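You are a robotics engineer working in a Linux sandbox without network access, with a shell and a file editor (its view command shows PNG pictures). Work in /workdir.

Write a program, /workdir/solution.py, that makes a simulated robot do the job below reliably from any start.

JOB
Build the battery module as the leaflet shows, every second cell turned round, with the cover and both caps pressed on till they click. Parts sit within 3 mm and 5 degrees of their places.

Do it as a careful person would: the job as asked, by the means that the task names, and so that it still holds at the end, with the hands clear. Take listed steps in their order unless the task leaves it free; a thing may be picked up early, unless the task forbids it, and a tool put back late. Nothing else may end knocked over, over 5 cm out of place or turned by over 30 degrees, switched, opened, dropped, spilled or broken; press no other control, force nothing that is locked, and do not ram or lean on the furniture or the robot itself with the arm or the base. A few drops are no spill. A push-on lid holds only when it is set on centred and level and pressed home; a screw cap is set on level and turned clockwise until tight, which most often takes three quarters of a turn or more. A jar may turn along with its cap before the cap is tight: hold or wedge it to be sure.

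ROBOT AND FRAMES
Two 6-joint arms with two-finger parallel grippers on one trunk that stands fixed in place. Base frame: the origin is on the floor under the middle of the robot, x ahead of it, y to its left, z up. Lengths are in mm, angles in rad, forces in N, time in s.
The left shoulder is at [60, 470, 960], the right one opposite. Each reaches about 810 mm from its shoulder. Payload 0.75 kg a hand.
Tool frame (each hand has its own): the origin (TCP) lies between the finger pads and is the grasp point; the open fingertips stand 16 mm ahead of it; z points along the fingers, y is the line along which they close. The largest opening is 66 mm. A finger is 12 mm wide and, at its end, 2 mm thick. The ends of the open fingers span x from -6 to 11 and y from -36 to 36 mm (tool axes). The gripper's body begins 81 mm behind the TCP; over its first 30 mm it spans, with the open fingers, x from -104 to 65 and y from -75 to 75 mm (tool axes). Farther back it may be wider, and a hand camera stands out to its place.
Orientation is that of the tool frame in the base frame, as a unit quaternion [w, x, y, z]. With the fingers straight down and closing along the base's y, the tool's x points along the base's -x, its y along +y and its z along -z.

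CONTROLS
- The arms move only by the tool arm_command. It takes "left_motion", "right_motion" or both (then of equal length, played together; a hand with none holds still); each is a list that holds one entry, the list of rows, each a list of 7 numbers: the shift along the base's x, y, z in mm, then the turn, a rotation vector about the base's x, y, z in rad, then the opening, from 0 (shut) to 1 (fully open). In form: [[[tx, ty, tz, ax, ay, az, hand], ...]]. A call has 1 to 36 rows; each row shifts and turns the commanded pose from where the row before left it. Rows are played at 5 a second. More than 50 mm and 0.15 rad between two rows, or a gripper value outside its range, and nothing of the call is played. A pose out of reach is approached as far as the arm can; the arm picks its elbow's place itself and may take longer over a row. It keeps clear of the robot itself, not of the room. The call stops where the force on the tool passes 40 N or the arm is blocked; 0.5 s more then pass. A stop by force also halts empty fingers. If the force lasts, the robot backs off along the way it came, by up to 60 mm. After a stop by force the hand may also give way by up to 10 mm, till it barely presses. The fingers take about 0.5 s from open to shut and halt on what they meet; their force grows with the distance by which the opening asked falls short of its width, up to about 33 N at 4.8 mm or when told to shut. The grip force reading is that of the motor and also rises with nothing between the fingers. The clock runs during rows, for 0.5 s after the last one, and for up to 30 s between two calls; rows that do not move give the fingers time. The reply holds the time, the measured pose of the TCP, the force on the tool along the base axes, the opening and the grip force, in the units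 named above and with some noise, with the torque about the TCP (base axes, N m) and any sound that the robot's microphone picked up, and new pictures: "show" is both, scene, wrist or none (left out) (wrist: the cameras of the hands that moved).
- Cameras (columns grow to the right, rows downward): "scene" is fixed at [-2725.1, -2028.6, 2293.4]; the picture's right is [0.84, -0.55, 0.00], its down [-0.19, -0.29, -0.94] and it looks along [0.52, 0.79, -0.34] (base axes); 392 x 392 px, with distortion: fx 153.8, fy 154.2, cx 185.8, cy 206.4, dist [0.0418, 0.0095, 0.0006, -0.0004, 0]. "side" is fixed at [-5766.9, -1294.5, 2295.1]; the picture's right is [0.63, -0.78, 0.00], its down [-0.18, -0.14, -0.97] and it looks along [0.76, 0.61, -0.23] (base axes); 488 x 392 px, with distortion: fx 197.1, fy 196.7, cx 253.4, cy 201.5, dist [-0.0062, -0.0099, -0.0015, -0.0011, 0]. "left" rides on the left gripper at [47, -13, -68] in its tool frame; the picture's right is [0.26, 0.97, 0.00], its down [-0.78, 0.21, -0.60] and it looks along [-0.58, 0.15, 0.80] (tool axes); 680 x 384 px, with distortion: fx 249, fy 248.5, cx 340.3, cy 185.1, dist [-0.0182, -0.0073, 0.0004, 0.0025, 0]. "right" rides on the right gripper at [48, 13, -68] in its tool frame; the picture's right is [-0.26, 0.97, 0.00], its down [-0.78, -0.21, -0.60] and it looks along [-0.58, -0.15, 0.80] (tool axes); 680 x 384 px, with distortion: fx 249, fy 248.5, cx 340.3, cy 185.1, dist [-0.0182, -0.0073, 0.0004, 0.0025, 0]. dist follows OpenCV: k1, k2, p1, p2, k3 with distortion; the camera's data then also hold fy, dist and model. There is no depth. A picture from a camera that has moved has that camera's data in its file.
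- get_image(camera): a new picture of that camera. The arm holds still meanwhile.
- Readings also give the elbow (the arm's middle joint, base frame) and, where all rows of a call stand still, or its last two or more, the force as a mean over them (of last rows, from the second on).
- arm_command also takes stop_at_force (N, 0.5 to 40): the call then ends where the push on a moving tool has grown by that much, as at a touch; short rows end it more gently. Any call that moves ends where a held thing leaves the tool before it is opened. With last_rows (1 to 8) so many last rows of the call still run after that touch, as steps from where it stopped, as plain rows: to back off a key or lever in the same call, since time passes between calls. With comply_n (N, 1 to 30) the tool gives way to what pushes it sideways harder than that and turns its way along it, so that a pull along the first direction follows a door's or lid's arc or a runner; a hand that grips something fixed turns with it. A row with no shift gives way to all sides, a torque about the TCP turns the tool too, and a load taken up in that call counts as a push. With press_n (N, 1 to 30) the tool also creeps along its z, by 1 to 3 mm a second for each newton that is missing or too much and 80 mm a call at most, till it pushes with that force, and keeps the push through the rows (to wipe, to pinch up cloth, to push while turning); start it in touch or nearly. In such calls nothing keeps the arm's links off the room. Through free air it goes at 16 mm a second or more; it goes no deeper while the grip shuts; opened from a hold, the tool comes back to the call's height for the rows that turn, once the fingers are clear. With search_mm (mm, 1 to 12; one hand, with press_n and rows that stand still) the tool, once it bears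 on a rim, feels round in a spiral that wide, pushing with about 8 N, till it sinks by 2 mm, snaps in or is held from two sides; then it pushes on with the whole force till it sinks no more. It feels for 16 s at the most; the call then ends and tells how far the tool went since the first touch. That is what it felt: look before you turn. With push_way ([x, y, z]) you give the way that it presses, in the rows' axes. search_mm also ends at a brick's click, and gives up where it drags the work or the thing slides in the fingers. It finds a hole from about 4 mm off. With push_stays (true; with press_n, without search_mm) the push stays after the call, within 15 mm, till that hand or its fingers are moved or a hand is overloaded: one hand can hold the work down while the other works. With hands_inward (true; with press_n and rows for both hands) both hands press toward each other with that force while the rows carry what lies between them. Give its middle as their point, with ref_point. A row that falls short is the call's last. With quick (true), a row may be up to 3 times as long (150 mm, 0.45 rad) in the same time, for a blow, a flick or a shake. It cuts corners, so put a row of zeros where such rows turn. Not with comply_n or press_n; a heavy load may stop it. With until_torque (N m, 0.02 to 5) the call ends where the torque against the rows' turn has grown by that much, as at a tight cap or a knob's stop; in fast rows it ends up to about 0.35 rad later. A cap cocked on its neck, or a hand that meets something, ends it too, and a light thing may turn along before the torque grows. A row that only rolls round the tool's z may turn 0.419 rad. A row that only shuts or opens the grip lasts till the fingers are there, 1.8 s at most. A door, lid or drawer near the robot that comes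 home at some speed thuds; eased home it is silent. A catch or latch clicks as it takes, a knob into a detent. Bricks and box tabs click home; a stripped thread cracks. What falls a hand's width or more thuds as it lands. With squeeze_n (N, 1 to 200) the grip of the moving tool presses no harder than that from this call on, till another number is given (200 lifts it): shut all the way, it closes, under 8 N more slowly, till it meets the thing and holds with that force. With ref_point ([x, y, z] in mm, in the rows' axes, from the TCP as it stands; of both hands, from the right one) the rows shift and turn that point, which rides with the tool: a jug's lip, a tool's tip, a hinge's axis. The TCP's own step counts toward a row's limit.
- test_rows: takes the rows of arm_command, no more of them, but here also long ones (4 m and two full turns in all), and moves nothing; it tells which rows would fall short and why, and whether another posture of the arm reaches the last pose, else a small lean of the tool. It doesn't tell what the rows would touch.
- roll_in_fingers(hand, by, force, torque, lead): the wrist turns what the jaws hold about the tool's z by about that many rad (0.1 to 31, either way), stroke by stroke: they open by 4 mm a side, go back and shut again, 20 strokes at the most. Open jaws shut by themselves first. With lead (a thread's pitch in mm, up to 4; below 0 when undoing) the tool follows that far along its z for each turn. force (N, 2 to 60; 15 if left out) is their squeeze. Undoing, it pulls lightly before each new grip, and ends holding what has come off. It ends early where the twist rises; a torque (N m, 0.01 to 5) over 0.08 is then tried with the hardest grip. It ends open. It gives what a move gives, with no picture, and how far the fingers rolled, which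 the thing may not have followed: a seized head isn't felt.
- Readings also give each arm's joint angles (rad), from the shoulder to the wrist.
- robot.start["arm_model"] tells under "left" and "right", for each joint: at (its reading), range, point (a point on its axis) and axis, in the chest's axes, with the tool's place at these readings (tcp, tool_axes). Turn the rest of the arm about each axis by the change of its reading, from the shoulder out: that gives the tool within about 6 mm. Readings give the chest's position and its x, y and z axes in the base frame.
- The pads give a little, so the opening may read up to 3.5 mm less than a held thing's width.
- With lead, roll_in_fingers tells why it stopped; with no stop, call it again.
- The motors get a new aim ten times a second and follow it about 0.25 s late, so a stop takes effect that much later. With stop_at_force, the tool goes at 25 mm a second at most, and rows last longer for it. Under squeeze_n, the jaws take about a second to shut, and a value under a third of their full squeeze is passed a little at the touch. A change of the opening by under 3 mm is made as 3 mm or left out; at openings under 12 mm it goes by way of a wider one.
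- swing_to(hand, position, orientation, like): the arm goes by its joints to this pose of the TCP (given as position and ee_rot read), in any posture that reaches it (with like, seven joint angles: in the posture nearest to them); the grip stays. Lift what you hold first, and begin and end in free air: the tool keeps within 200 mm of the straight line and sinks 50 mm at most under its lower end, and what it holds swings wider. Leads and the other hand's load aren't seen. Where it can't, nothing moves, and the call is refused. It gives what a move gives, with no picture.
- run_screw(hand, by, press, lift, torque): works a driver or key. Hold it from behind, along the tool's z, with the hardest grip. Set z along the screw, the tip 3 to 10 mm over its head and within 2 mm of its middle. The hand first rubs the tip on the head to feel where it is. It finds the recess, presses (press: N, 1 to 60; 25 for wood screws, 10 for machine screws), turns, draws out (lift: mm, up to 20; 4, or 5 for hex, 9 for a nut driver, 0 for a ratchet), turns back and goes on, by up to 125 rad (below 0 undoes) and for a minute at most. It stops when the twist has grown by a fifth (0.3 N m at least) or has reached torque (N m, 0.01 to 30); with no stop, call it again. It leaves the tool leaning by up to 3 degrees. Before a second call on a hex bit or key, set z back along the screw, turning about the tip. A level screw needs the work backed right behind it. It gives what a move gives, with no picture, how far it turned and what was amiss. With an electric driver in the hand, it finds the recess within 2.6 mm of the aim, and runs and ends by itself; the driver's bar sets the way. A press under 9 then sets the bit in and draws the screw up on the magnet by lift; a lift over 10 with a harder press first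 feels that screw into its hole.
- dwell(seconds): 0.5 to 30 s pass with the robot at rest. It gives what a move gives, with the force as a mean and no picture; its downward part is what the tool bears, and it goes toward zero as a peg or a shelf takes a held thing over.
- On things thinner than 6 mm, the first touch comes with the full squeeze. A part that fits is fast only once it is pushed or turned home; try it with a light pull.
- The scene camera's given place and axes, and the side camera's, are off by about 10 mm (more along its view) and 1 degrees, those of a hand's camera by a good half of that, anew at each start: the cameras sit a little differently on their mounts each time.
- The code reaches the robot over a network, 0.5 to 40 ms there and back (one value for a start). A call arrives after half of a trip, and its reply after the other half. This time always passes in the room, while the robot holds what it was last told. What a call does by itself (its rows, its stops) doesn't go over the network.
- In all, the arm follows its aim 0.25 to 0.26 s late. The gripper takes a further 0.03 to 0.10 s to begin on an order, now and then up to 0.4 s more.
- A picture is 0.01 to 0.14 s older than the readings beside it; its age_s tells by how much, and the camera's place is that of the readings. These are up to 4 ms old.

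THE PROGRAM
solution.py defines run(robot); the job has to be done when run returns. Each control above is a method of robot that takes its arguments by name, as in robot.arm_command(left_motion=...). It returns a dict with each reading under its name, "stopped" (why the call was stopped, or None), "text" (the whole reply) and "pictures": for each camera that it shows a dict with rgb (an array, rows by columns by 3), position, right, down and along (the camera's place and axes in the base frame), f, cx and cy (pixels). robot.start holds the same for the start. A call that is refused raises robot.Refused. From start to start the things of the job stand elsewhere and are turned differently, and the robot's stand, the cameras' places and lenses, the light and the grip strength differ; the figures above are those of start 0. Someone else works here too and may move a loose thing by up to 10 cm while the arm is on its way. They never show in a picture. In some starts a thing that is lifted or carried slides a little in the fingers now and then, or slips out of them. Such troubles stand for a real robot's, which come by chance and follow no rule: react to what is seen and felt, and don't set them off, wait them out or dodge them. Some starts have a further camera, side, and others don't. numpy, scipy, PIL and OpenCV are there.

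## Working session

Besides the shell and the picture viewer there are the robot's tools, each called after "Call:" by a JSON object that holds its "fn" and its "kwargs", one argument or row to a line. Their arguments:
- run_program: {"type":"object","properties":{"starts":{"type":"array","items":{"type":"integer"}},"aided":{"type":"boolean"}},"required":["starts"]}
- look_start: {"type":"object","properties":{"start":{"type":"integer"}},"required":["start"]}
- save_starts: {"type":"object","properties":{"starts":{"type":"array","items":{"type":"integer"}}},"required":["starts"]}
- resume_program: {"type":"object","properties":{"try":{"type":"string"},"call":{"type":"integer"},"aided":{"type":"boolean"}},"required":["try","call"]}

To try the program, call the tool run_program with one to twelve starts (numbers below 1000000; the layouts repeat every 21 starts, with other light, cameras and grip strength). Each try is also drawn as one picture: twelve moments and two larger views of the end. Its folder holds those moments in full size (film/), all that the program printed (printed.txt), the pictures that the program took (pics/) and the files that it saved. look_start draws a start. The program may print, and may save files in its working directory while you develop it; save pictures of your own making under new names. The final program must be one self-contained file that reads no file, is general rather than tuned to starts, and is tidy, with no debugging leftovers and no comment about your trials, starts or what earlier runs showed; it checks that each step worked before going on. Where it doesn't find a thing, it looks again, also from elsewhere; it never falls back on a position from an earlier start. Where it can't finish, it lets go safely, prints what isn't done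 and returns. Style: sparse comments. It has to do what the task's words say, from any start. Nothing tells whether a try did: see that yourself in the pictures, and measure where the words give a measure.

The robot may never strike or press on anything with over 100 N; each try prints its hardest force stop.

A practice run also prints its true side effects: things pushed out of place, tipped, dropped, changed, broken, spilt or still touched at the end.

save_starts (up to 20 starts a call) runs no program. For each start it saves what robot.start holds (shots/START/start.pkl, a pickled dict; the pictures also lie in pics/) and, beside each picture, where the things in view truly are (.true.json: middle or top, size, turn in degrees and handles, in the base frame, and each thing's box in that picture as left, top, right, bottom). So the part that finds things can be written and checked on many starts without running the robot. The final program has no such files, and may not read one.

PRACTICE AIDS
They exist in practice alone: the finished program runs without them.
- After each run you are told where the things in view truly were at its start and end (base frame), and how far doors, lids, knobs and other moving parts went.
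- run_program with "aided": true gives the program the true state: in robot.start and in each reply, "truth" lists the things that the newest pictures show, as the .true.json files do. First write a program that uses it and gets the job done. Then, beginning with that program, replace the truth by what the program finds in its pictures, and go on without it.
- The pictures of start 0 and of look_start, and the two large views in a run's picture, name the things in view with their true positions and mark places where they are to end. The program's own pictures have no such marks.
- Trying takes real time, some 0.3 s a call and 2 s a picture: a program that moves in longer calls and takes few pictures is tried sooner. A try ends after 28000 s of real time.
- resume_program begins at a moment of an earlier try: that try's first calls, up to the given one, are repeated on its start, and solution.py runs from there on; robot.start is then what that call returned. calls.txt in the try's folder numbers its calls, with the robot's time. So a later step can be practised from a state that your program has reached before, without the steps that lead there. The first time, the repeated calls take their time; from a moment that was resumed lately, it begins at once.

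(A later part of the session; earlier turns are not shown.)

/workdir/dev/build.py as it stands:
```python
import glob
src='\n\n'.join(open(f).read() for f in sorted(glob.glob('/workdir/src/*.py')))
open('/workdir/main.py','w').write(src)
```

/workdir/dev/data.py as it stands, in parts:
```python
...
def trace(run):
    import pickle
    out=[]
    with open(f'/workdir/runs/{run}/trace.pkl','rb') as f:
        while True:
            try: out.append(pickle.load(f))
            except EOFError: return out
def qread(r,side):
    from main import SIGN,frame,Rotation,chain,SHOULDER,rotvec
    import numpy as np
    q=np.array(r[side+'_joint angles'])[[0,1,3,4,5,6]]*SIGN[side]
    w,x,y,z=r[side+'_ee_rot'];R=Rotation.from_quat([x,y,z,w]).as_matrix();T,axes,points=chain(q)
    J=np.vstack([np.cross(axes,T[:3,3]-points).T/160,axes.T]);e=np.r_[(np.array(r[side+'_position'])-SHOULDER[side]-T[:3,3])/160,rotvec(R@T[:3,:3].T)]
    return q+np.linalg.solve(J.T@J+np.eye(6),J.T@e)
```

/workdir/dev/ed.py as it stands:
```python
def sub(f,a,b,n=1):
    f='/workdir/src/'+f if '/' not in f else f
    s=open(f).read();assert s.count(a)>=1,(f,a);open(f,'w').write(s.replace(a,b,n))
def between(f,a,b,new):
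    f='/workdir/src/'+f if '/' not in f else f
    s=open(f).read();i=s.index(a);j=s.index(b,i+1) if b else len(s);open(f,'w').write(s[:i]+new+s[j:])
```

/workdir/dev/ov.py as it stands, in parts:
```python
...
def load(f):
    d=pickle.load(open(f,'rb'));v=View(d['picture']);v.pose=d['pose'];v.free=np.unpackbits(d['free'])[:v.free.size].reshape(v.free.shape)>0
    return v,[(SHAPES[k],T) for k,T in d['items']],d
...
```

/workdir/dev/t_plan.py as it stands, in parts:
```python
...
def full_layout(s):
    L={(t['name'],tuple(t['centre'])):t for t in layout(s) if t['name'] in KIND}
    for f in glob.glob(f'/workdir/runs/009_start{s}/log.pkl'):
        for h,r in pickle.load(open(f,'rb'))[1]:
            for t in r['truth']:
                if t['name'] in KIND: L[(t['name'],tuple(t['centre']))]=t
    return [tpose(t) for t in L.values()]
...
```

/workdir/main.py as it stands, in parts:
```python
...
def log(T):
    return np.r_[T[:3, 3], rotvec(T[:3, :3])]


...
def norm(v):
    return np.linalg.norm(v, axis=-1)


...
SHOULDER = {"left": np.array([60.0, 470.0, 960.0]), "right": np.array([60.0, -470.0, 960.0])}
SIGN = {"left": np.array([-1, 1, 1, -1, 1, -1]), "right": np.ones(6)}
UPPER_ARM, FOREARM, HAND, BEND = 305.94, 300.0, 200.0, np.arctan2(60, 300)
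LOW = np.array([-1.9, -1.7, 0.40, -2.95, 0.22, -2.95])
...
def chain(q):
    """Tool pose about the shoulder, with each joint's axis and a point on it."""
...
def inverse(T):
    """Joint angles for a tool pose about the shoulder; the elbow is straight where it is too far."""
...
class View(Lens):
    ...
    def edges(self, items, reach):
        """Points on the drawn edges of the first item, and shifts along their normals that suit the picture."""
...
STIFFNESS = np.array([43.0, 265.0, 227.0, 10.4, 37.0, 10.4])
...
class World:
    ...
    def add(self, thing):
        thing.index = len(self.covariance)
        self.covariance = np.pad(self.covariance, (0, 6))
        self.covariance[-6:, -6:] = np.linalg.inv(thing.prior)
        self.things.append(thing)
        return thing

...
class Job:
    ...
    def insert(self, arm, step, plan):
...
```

```bash
cd /workdir && cat > /tmp/lay.py <<'E'
import sys
sys.path.insert(0,'/workdir');sys.path.insert(0,'/workdir/dev')
from t_plan import *
for s in range(21):
    L=full_layout(s);c=[T for k,T in L if k=='case'][0][:2,3]
    r=lambda p:[int(norm(p-SHOULDER[h][:2])) for h in SHOULDER]
    cells=[T for k,T in L if k=='cell']
    print(s,c.astype(int),'slots',[min(r(c+(0,d))) for d in (52,17,-17,-52)],'cells',' '.join('(%d,%d)%d/%d'%(*T[:2,3],*r(T[:2,3])) for T in cells))
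E
python3 /tmp/lay.py; python3 dev/t_plan.py 0 3 10 16 2>&1 | cut -c1-200
```

```text
0 [ 555 -100] slots [650, 628, 607, 588] cells (449,-65)661/561 (677,109)714/846 (436,177)476/748 (605,213)602/873
1 [ 555 -100] slots [650, 628, 607, 588] cells (448,-62)658/563 (513,94)588/723 (610,181)621/852 (394,146)465/700
2 [455   0] slots [575, 601, 601, 575] cells (291,-44)563/484 (414,171)463/732 (615,115)658/806 (495,346)452/924
3 [ 555 -100] slots [650, 628, 607, 588] cells (704,-183)917/705 (595,159)618/825 (491,113)559/725 (435,243)438/805
4 [ 505 -100] slots [613, 589, 568, 546] cells (349,-73)615/491 (560,134)602/784 (362,105)473/649 (480,248)475/831
5 [ 555 -100] slots [650, 628, 607, 588] cells (415,-47)627/552 (497,90)579/710 (395,143)468/698 (454,264)444/833
6 [505 -50] slots [645, 623, 600, 577] cells (379,80)503/635 (630,183)638/866 (455,164)499/746 (429,288)411/843
7 [ 455 -200] slots [509, 488, 469, 451] cells (607,-170)841/623 (475,-2)628/625 (532,97)601/737 (358,110)467/652
8 [505 -50] slots [645, 623, 600, 577] cells (412,-11)596/578 (575,108)629/774 (629,236)615/906 (627,345)580/992
9 [ 555 -150] slots [619, 598, 580, 562] cells (387,-185)732/433 (660,72)720/808 (412,145)479/708 (541,115)597/757
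10 [605 -50] slots [718, 698, 677, 657] cells (501,123)561/739 (621,133)654/823 (625,215)619/887 (465,273)450/846
11 [ 555 -150] slots [619, 598, 580, 562] cells (670,-125)852/700 (558,8)679/690 (378,0)567/567 (435,233)443/796
12 [505 -50] slots [645, 623, 600, 577] cells (637,-82)798/695 (438,99)529/683 (583,201)588/850 (493,233)493/825
13 [ 455 -100] slots [578, 552, 529, 507] cells (360,-91)636/483 (533,84)610/728 (496,229)498/823 (541,390)487/985
14 [ 505 -250] slots [521, 504, 489, 475] cells (385,-376)906/338 (494,-77)698/585 (614,-24)742/711 (326,152)414/676
15 [455 -50] slots [612, 589, 564, 539] cells (328,-27)564/517 (596,172)613/836 (350,152)430/686 (653,388)598/1042
16 [555   0] slots [647, 670, 670, 647] cells (440,-217)785/456 (689,106)726/852 (460,203)480/782 (510,412)453/990
17 [505   0] slots [610, 635, 635, 610] cells (362,-89)635/486 (612,125)650/811 (572,267)550/897 (489,329)451/906
18 [555   0] slots [647, 670, 670, 647] cells (618,193)622/866 (449,180)485/757 (720,323)676/1031 (509,360)462/943
19 [ 555 -100] slots [650, 628, 607, 588] cells (361,-75)622/496 (449,76)553/670 (546,105)607/752 (475,374)425/940
20 [ 555 -100] slots [650, 628, 607, 588] cells (662,-145)860/684 (487,97)566/709 (381,63)518/622 (562,406)506/1009
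Traceback (most recent call last):
  File "/workdir/dev/t_plan.py", line 29, in <module>
    P=Planner(W,step).picks(things,lambda a,t:0);G=grasps(step.kind);ok=False
      ~~~~~~~^^^^^^^^
  File "/workdir/main.py", line 1237, in __init__
    self.placing = {arm: self.finals(arm, grasps(self.kind)) for arm in world.arms}
                         ~~~~~~~~~~~^^^^^^^^^^^^^^^^^^^^^^^^
  File "/workdir/main.py", line 1241, in finals
    goals, tweaks = self.step.goals(self.world), [Tweak(lift, 0, 2.5, self.step.gates[0].height + 10) for lift in self.step.lifts]
                    ~~~~~~~~~~~~~~~^^^^^^^^^^^^
  File "/workdir/main.py", line 1424, in goals
    return [(self.seat(world) @ frame(R=turn(2, k * 2 * np.pi / turns) @ turn(0, a) @ turn(1, b)), 12 * (abs(a) + abs(b)))
             ~~~~~~~~~^^^^^^^
  File "/workdir/main.py", line 1418, in seat
    shift += apply(step.thing.pose @ inv(step.pose), point) - apply(place @ inv(self.pose), point)
                   ^^^^^^^^^^^^^^^
AttributeError: 'NoneType' object has no attribute 'pose'
```

```bash
cd /workdir && cat > /tmp/c.py <<'E'
import sys,glob,pickle
sys.path.insert(0,'/workdir');sys.path.insert(0,'/workdir/dev')
from main import *
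from data import *
import __main__
np.set_printoptions(precision=2,suppress=True,linewidth=200)
T=trace('029_start22')
print([k for k in T[0][3]])
for side,lo,hi in (('right',46,110),('right',114,179),('right',182,260),('left',264,307),('left',309,352),('left',354,400)):
    E=[];C=[]
    for n,k,kw,r,A in T:
        if lo<=n<=hi:
            q=np.array(r[side+'_joint angles'])[[0,1,3,4,5,6]]*SIGN[side]
            E.append(np.array(r[side+'_position'])-SHOULDER[side]-chain(q)[0][:3,3]);C.append(np.r_[r['chest position'],np.ravel(r['chest axes'])[[1,2,5]]*1e3])
    print(side,np.mean(E,0),np.std(E,0),np.mean(C,0),np.std(C,0))
for s in range(21,27):
    f=sorted(glob.glob(f'runs/028_start{s}/ck/*'))[0];n,job=pickle.load(open(f,'rb'))
    for a in job.arms: print(s,a.side[0],a.learnt[0]*1e3,a.learnt[1]*1e3,a.reply['chest position'],np.ravel(a.reply['chest axes'])[[1,2,5]]*1e3)
E
python3 /tmp/c.py
```

```text
['stopped', 'text', 'clock', 'left_position', 'left_ee_rot', 'left_wrist_force', 'left_torque', 'left_width', 'left_grasp_force', 'left_joint angles', 'left_elbow', 'right_position', 'right_ee_rot', 'right_wrist_force', 'right_torque', 'right_width', 'right_grasp_force', 'right_joint angles', 'right_elbow', "right joints allow a turn about the tool's z of", 'chest position', 'chest axes', 'head pan, tilt', 'stops so far', 'stopped in row 7 (right hand)']
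right [-0.5   0.09  0.3 ] [0.21 0.33 0.4 ] [ -0.1   0.  960.    0.   -0.1   0.1] [0. 0. 0. 0. 0. 0.]
right [-0.43  0.11  0.51] [0.21 0.28 0.41] [ -0.1   0.  960.    0.   -0.1   0.1] [0. 0. 0. 0. 0. 0.]
right [-0.38 -0.03  0.61] [0.17 0.37 0.49] [ -0.1   0.  960.    0.   -0.1   0.1] [0. 0. 0. 0. 0. 0.]
left [-0.53 -0.03  0.29] [0.18 0.3  0.4 ] [ -0.1   0.  960.    0.   -0.1   0.1] [0. 0. 0. 0. 0. 0.]
left [-0.44 -0.11  0.54] [0.18 0.33 0.41] [ -0.1   0.  960.    0.   -0.1   0.1] [0. 0. 0. 0. 0. 0.]
left [-0.37 -0.06  0.47] [0.2  0.41 0.4 ] [ -0.1   0.  960.    0.   -0.1   0.1] [0. 0. 0. 0. 0. 0.]
21 l [ 1.27 -0.41  0.93  0.19 -0.14 -0.18] [-0.53 -0.27 -2.79 -0.6   1.72 -0.11] [-0.0, -0.1, 960.1] [0. 0. 0.]
21 r [-0.06 -0.23 -1.33 -0.98  0.48 -0.54] [ 0.36 -2.36 -2.01  0.43  2.03  1.45] [-0.0, -0.1, 960.1] [0. 0. 0.]
22 l [0.34 0.03 0.42 1.2  0.29 2.09] [ 0.11 -2.26 -2.81  0.77  1.49  0.94] [-0.2, 0.1, 960.0] [0. 0. 0.]
22 r [ 0.46 -4.47  2.2  -0.16  0.96 -0.52] [-0.56  1.69  3.37 -1.02 -3.31  0.27] [-0.2, 0.1, 960.0] [0. 0. 0.]
23 l [0.52 0.29 1.43 0.03 0.16 2.12] [-0.63 -1.34 -1.47 -0.49  0.23 -1.04] [0.1, 0.2, 959.8] [0. 0. 0.]
23 r [ 0.08 -0.2  -2.62  0.1  -0.09  0.34] [ 1.43  0.39  0.77 -1.14  0.89 -0.58] [0.1, 0.2, 959.8] [0. 0. 0.]
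24 l [ 0.85  0.3  -3.19  0.85  0.6   0.62] [-0.45  0.21 -2.17 -0.61  2.75 -0.42] [-0.1, -0.1, 960.1] [0. 0. 0.]
24 r [ 0.68  0.27 -1.66 -0.1   0.08  1.42] [ 1.01  2.02 -4.16  1.09  1.13 -0.24] [-0.1, -0.1, 960.1] [0. 0. 0.]
25 l [-0.43  0.48 -2.01  0.26  0.02  0.56] [ 0.28 -1.81 -0.31  1.63  2.12 -0.42] [0.2, -0.1, 959.9] [0. 0. 0.]
25 r [ 0.71  2.51 -0.62 -0.33  1.14 -1.9 ] [-1.65 -1.79 -1.58 -0.04  0.4  -0.31] [0.2, -0.1, 959.9] [0. 0. 0.]
26 l [ 1.75 -4.04  3.63 -0.46 -2.99  1.42] [-0.52 -1.94 -0.79 -0.27  1.76  0.13] [-0.1, -0.1, 960.1] [0. 0. 0.]
26 r [ 0.85 -1.63 -4.41 -0.49  3.03  1.88] [-0.53  0.57  2.76 -1.7   0.75 -1.3 ] [-0.1, -0.1, 960.1] [0. 0. 0.]
```

```bash
cd /workdir && cat > /tmp/d.py <<'E'
import sys,glob,pickle
sys.path.insert(0,'/workdir');sys.path.insert(0,'/workdir/dev')
import main
from main import *
from data import *
np.set_printoptions(precision=2,suppress=True,linewidth=200)
def geo(new):
    o=59.55 if new else 60
    main.UPPER_ARM,main.BEND=np.hypot(o,300),np.arctan2(o,300)
for run in ('029_start22','030_start22','031_start22'):
  T=trace(run);geo(1)
  for side in SHOULDER:
    E=[]
    for n,k,kw,r,A in T:
        if A and A[0]==side:
            q=np.array(r[side+'_joint angles'])[[0,1,3,4,5,6]]*SIGN[side];P,ax,pt=chain(q)
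            e=np.array(r[side+'_position'])-SHOULDER[side]-P[:3,3]
            E.append((e,np.c_[np.eye(3),P[:3,2],ax[3],pt[2]/306],r['chest position']))
    if E:
        y=np.concatenate([e[0] for e in E]);X=np.vstack([e[1] for e in E])
        print(run,side,len(E),y.reshape(-1,3).mean(0),np.linalg.lstsq(X,y,rcond=None)[0],E[-1][2])
import pickle
for run in ('005_start6','006_start13','006_start15'):
    st,L=pickle.load(open(f'runs/{run}/log.pkl','rb'))[:2]
    E=[]
    for x in L:
        side,r=x[0],x[2]
        q=np.array(r[side+'_joint angles'])[[0,1,3,4,5,6]]*SIGN[side];P,ax,pt=chain(q)
        E.append((np.array(r[side+'_position'])-SHOULDER[side]-P[:3,3],np.c_[np.eye(3),P[:3,2],ax[3],pt[2]/306],r['chest position']))
    y=np.concatenate([e[0] for e in E]);X=np.vstack([e[1] for e in E])
    print(run,len(E),y.reshape(-1,3).mean(0),np.linalg.lstsq(X,y,rcond=None)[0],np.mean([e[2] for e in E],0))
E
python3 /tmp/d.py
```

```text
029_start22 left 135 [-0.07 -0.01  0.23] [ 0.32  0.05 -0.01 -0.24 -0.3   0.03] [-0.1, 0.0, 960.0]
029_start22 right 209 [-0.06 -0.    0.29] [ 0.14 -0.03  0.18 -0.19 -0.07 -0.06] [-0.1, 0.0, 960.0]
030_start22 left 92 [-0.15 -0.03  0.29] [-0.61 -0.1   0.51 -0.03  0.61 -0.2 ] [-0.2, 0.1, 960.0]
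030_start22 right 95 [-0.16 -0.09  0.11] [-0.16 -0.09 -0.28 -0.4   0.15  0.26] [-0.2, 0.1, 960.0]
031_start22 right 102 [-0.17 -0.04  0.12] [-0.19 -0.04  0.07 -0.2   0.21 -0.05] [-0.1, 0.0, 960.0]
005_start6 24 [ 0.15 -0.09  0.43] [ 0.12 -0.1   0.25 -0.02 -0.09  0.17] [ -0.1   0.2 960. ]
006_start13 70 [ 0.01 -0.01  0.27] [ 0.03 -0.02  0.1  -0.21  0.01 -0.04] [ -0.1   0.1 959.9]
006_start15 72 [-0.04 -0.01  0.17] [ 0.03 -0.01  0.03 -0.27  0.03 -0.14] [  0.   -0.1 959.8]
```

```bash
cd /workdir && python3 - <<'E'
import sys
sys.path.insert(0,'dev')
from ed import *
sub('a_geometry.py',"305.94, 300.0, 200.0, np.arctan2(60, 300)","np.hypot(59.55, 300), 300.0, 199.74, np.arctan2(59.55, 300)")
E
python3 dev/build.py; cat > dev/edges.py <<'E'
"""band edges from traces: joint, direction -> regression"""
import sys,glob,pickle,os
sys.path.insert(0,'/workdir');sys.path.insert(0,'/workdir/dev')
import main
from main import *
from data import *
np.set_printoptions(precision=2,suppress=True,linewidth=200)
NEW=(main.UPPER_ARM,main.HAND,main.BEND)
def conv(aims,old):
    if not old: return aims
    main.UPPER_ARM,main.HAND,main.BEND=305.94,200.,np.arctan2(60,300);T=chain(aims)[0]
    main.UPPER_ARM,main.HAND,main.BEND=NEW;return inverse(T)
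def feats(q,w):
    T,ax,p=chain(q);g=np.array([0,0,-1e-3])
    tq=lambda pt,j:np.cross(pt-p[j],g)@ax[j]
    own=np.array([(8.5*tq(p[2],j) if j<2 else 0)+(9*tq(p[3],j) if j<3 else 0)+5*tq(T[:3,3],j) for j in range(6)])
    return own,np.array([w*tq(T[:3,3],j) for j in range(6)])
def rows(runs):
    R=[]
    for run in runs:
        lost=set();last={}
        for n,k,kw,r,A in trace(run):
            if A is None:
                if k=='swing_to' and not r['stopped']: lost.discard(kw['hand'])
                last={s:qread(r,s) for s in SHOULDER};continue
            side=A[0];q=qread(r,side);q0=last.get(side);last[side]=q
            if r['stopped'] or 'out of reach' in r['text']: lost.add(side)
            if side in lost or q0 is None: continue
            aims=conv(A[5],int(run[:3])<32);w=5.3*(A[1]>0 and r[side+'_width']>20 and run[:3]!='030')
            for j in range(6):
                d=q[j]-q0[j]
                if not 2.5e-3<abs(d)<0.04: continue
                s=np.sign(d);peak=(aims[:,j]*s).max()*s
                if s*(aims[-1,j]-peak)<-0.06: continue
                own,load=feats(q,w);R.append((j,s,(q[j]-peak)*1e3,own[j],load[j],q[2],hash(run[-2:]+side)%1000,len(aims)))
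    return np.array(R)
if __name__=='__main__':
    R=rows([os.path.basename(d) for a in sys.argv[1:] for d in sorted(glob.glob(f'/workdir/runs/{a}*'))])
    from scipy.optimize import least_squares
    for j in range(6):
        for s in (1,-1):
            r=R[(R[:,0]==j)&(R[:,1]==s)];X=np.c_[np.ones(len(r)),r[:,3:5]*1e3/STIFFNESS[j]]
            o=least_squares(lambda c:np.r_[X@c-r[:,2],c[1:]*.3],np.zeros(3),loss='soft_l1',f_scale=2)
            print(j,s,len(r),'const %.1f mrad  own %.2f  load %.2f'%tuple(o.x),'mad %.1f'%np.median(np.abs(o.fun)),'ranges',np.ptp(X[:,1:],axis=0))
E
python3 dev/edges.py 029 030 031
```

```text
0 1 39 const -1.2 mrad  own 0.00  load 0.00 mad 0.7 ranges [0. 0.]
0 -1 39 const 1.8 mrad  own 0.00  load 0.00 mad 0.8 ranges [0. 0.]
1 1 99 const -10.5 mrad  own 0.43  load 0.93 mad 1.6 ranges [23.42 15.38]
1 -1 99 const 7.4 mrad  own 1.07  load 2.05 mad 3.5 ranges [23.42 13.26]
2 1 79 const 59.5 mrad  own -2.22  load -0.23 mad 4.4 ranges [ 3.57 11.1 ]
2 -1 104 const 41.6 mrad  own -1.33  load -0.09 mad 4.2 ranges [ 3.64 11.47]
3 1 128 const -0.5 mrad  own -0.17  load 0.28 mad 2.3 ranges [4.74 4.71]
3 -1 142 const 0.6 mrad  own -0.56  load 0.59 mad 3.9 ranges [4.72 4.62]
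4 1 127 const -7.2 mrad  own 0.36  load 0.50 mad 4.3 ranges [18.48 27.99]
4 -1 137 const -4.0 mrad  own 0.10  load 0.41 mad 4.8 ranges [18.3  28.02]
5 1 111 const -0.2 mrad  own 0.00  load 0.00 mad 4.2 ranges [0. 0.]
5 -1 104 const 2.4 mrad  own 0.00  load 0.00 mad 4.1 ranges [0. 0.]
```

```bash
cd /workdir && grep -n "UPPER_ARM, FOREARM" src/a_geometry.py
cat src/b_shapes.py | sed -n 1,150p | grep -n "class Shape" -A32 | head -60
```

```text
111:UPPER_ARM, FOREARM, HAND, BEND = np.hypot(59.55, 300), 300.0, 199.74, np.arctan2(59.55, 300)
53:class Shape:
54-    """Flat faces to draw, and boxes to keep clear of. The origin is the middle of the foot."""
55-
56-    def __init__(self, faces, boxes, turns):
57-        self.vertices = np.vstack([V for V, _ in faces])
58-        self.cuts = np.cumsum([0] + [len(V) for V, _ in faces])
59-        normals = np.array([np.cross(V, np.roll(V, -1, 0)).sum(0) for V, _ in faces])
60-        self.normals = normals / norm(normals)[:, None]
61-        self.paints = np.array([PAINTS.index(paint) for _, paint in faces])
62-        self.boxes = np.array(boxes, float).reshape(-1, 3, 2)
63-        self.turns = turns  # how many yaws look alike; 0: all
64-        self.low, self.high = self.vertices.min(0), self.vertices.max(0)
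65-        self.middle = (self.low + self.high) / 2
66-
67-
68-def case_shape():
69-    faces = patch(-48, 48, -66, 66, 4.2, "floor") + box(-59.2, 59.2, -99.3, 99.3, -8, 0, "case")
70-    boxes = [(-59, 59, -100, 100, -8, 0), (-59, 59, -82, 82, 0, 10), (-46, 46, -64, 64, 0, 23)]
71-    for s in (1, -1):
72-        end = [(72, 0), (72, 98.4), (70.4, 100), (66, 100), (63.8, 97.8), (63.8, 0)]
73-        faces += hull([(x, s * y, z) for x in (-49.5, 49.5) for y, z in end], "case")
74-        side = [(49.5, 0), (49.5, 61.2), (49.2, 61.2), (47.2, 59.2), (47.2, 0)]
75-        faces += hull([(s * x, y, z) for y in (-64, 64) for x, z in side], "case")
76-        faces += box(s * 49.5, s * 59, -81.7, 81.7, 0, 10, "wood") + box(-59, 59, s * 72, s * 81.7, 0, 10, "wood")
77-        boxes += [(-49.5, 49.5, s * 68 - 4, s * 68 + 4, 0, 100), (s * 48 - 1.5, s * 48 + 1.5, -64, 64, 0, 61)]
78-    for y in (-PITCH, 0, PITCH):
79-        faces += box(-47.2, 47.2, y - 1.5, y + 1.5, 0, 23.2, "black")
80-    for k in range(4):
81-        y = (1.5 - k) * PITCH
82-        faces += sticker(-49.7, y - 12, -49.7, y + 12, 33.9, 56.1, "red" if k % 2 else "black")
83-        faces += sticker(-49.8, y - 6.5, -49.8, y + 6.5, 43.5, 46.5, "white")
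84-        faces += sticker(-49.8, y - 1.5, -49.8, y + 1.5, 38.5, 51.5, "white") * (k % 2)
85-    return Shape(faces, boxes, 1)
```

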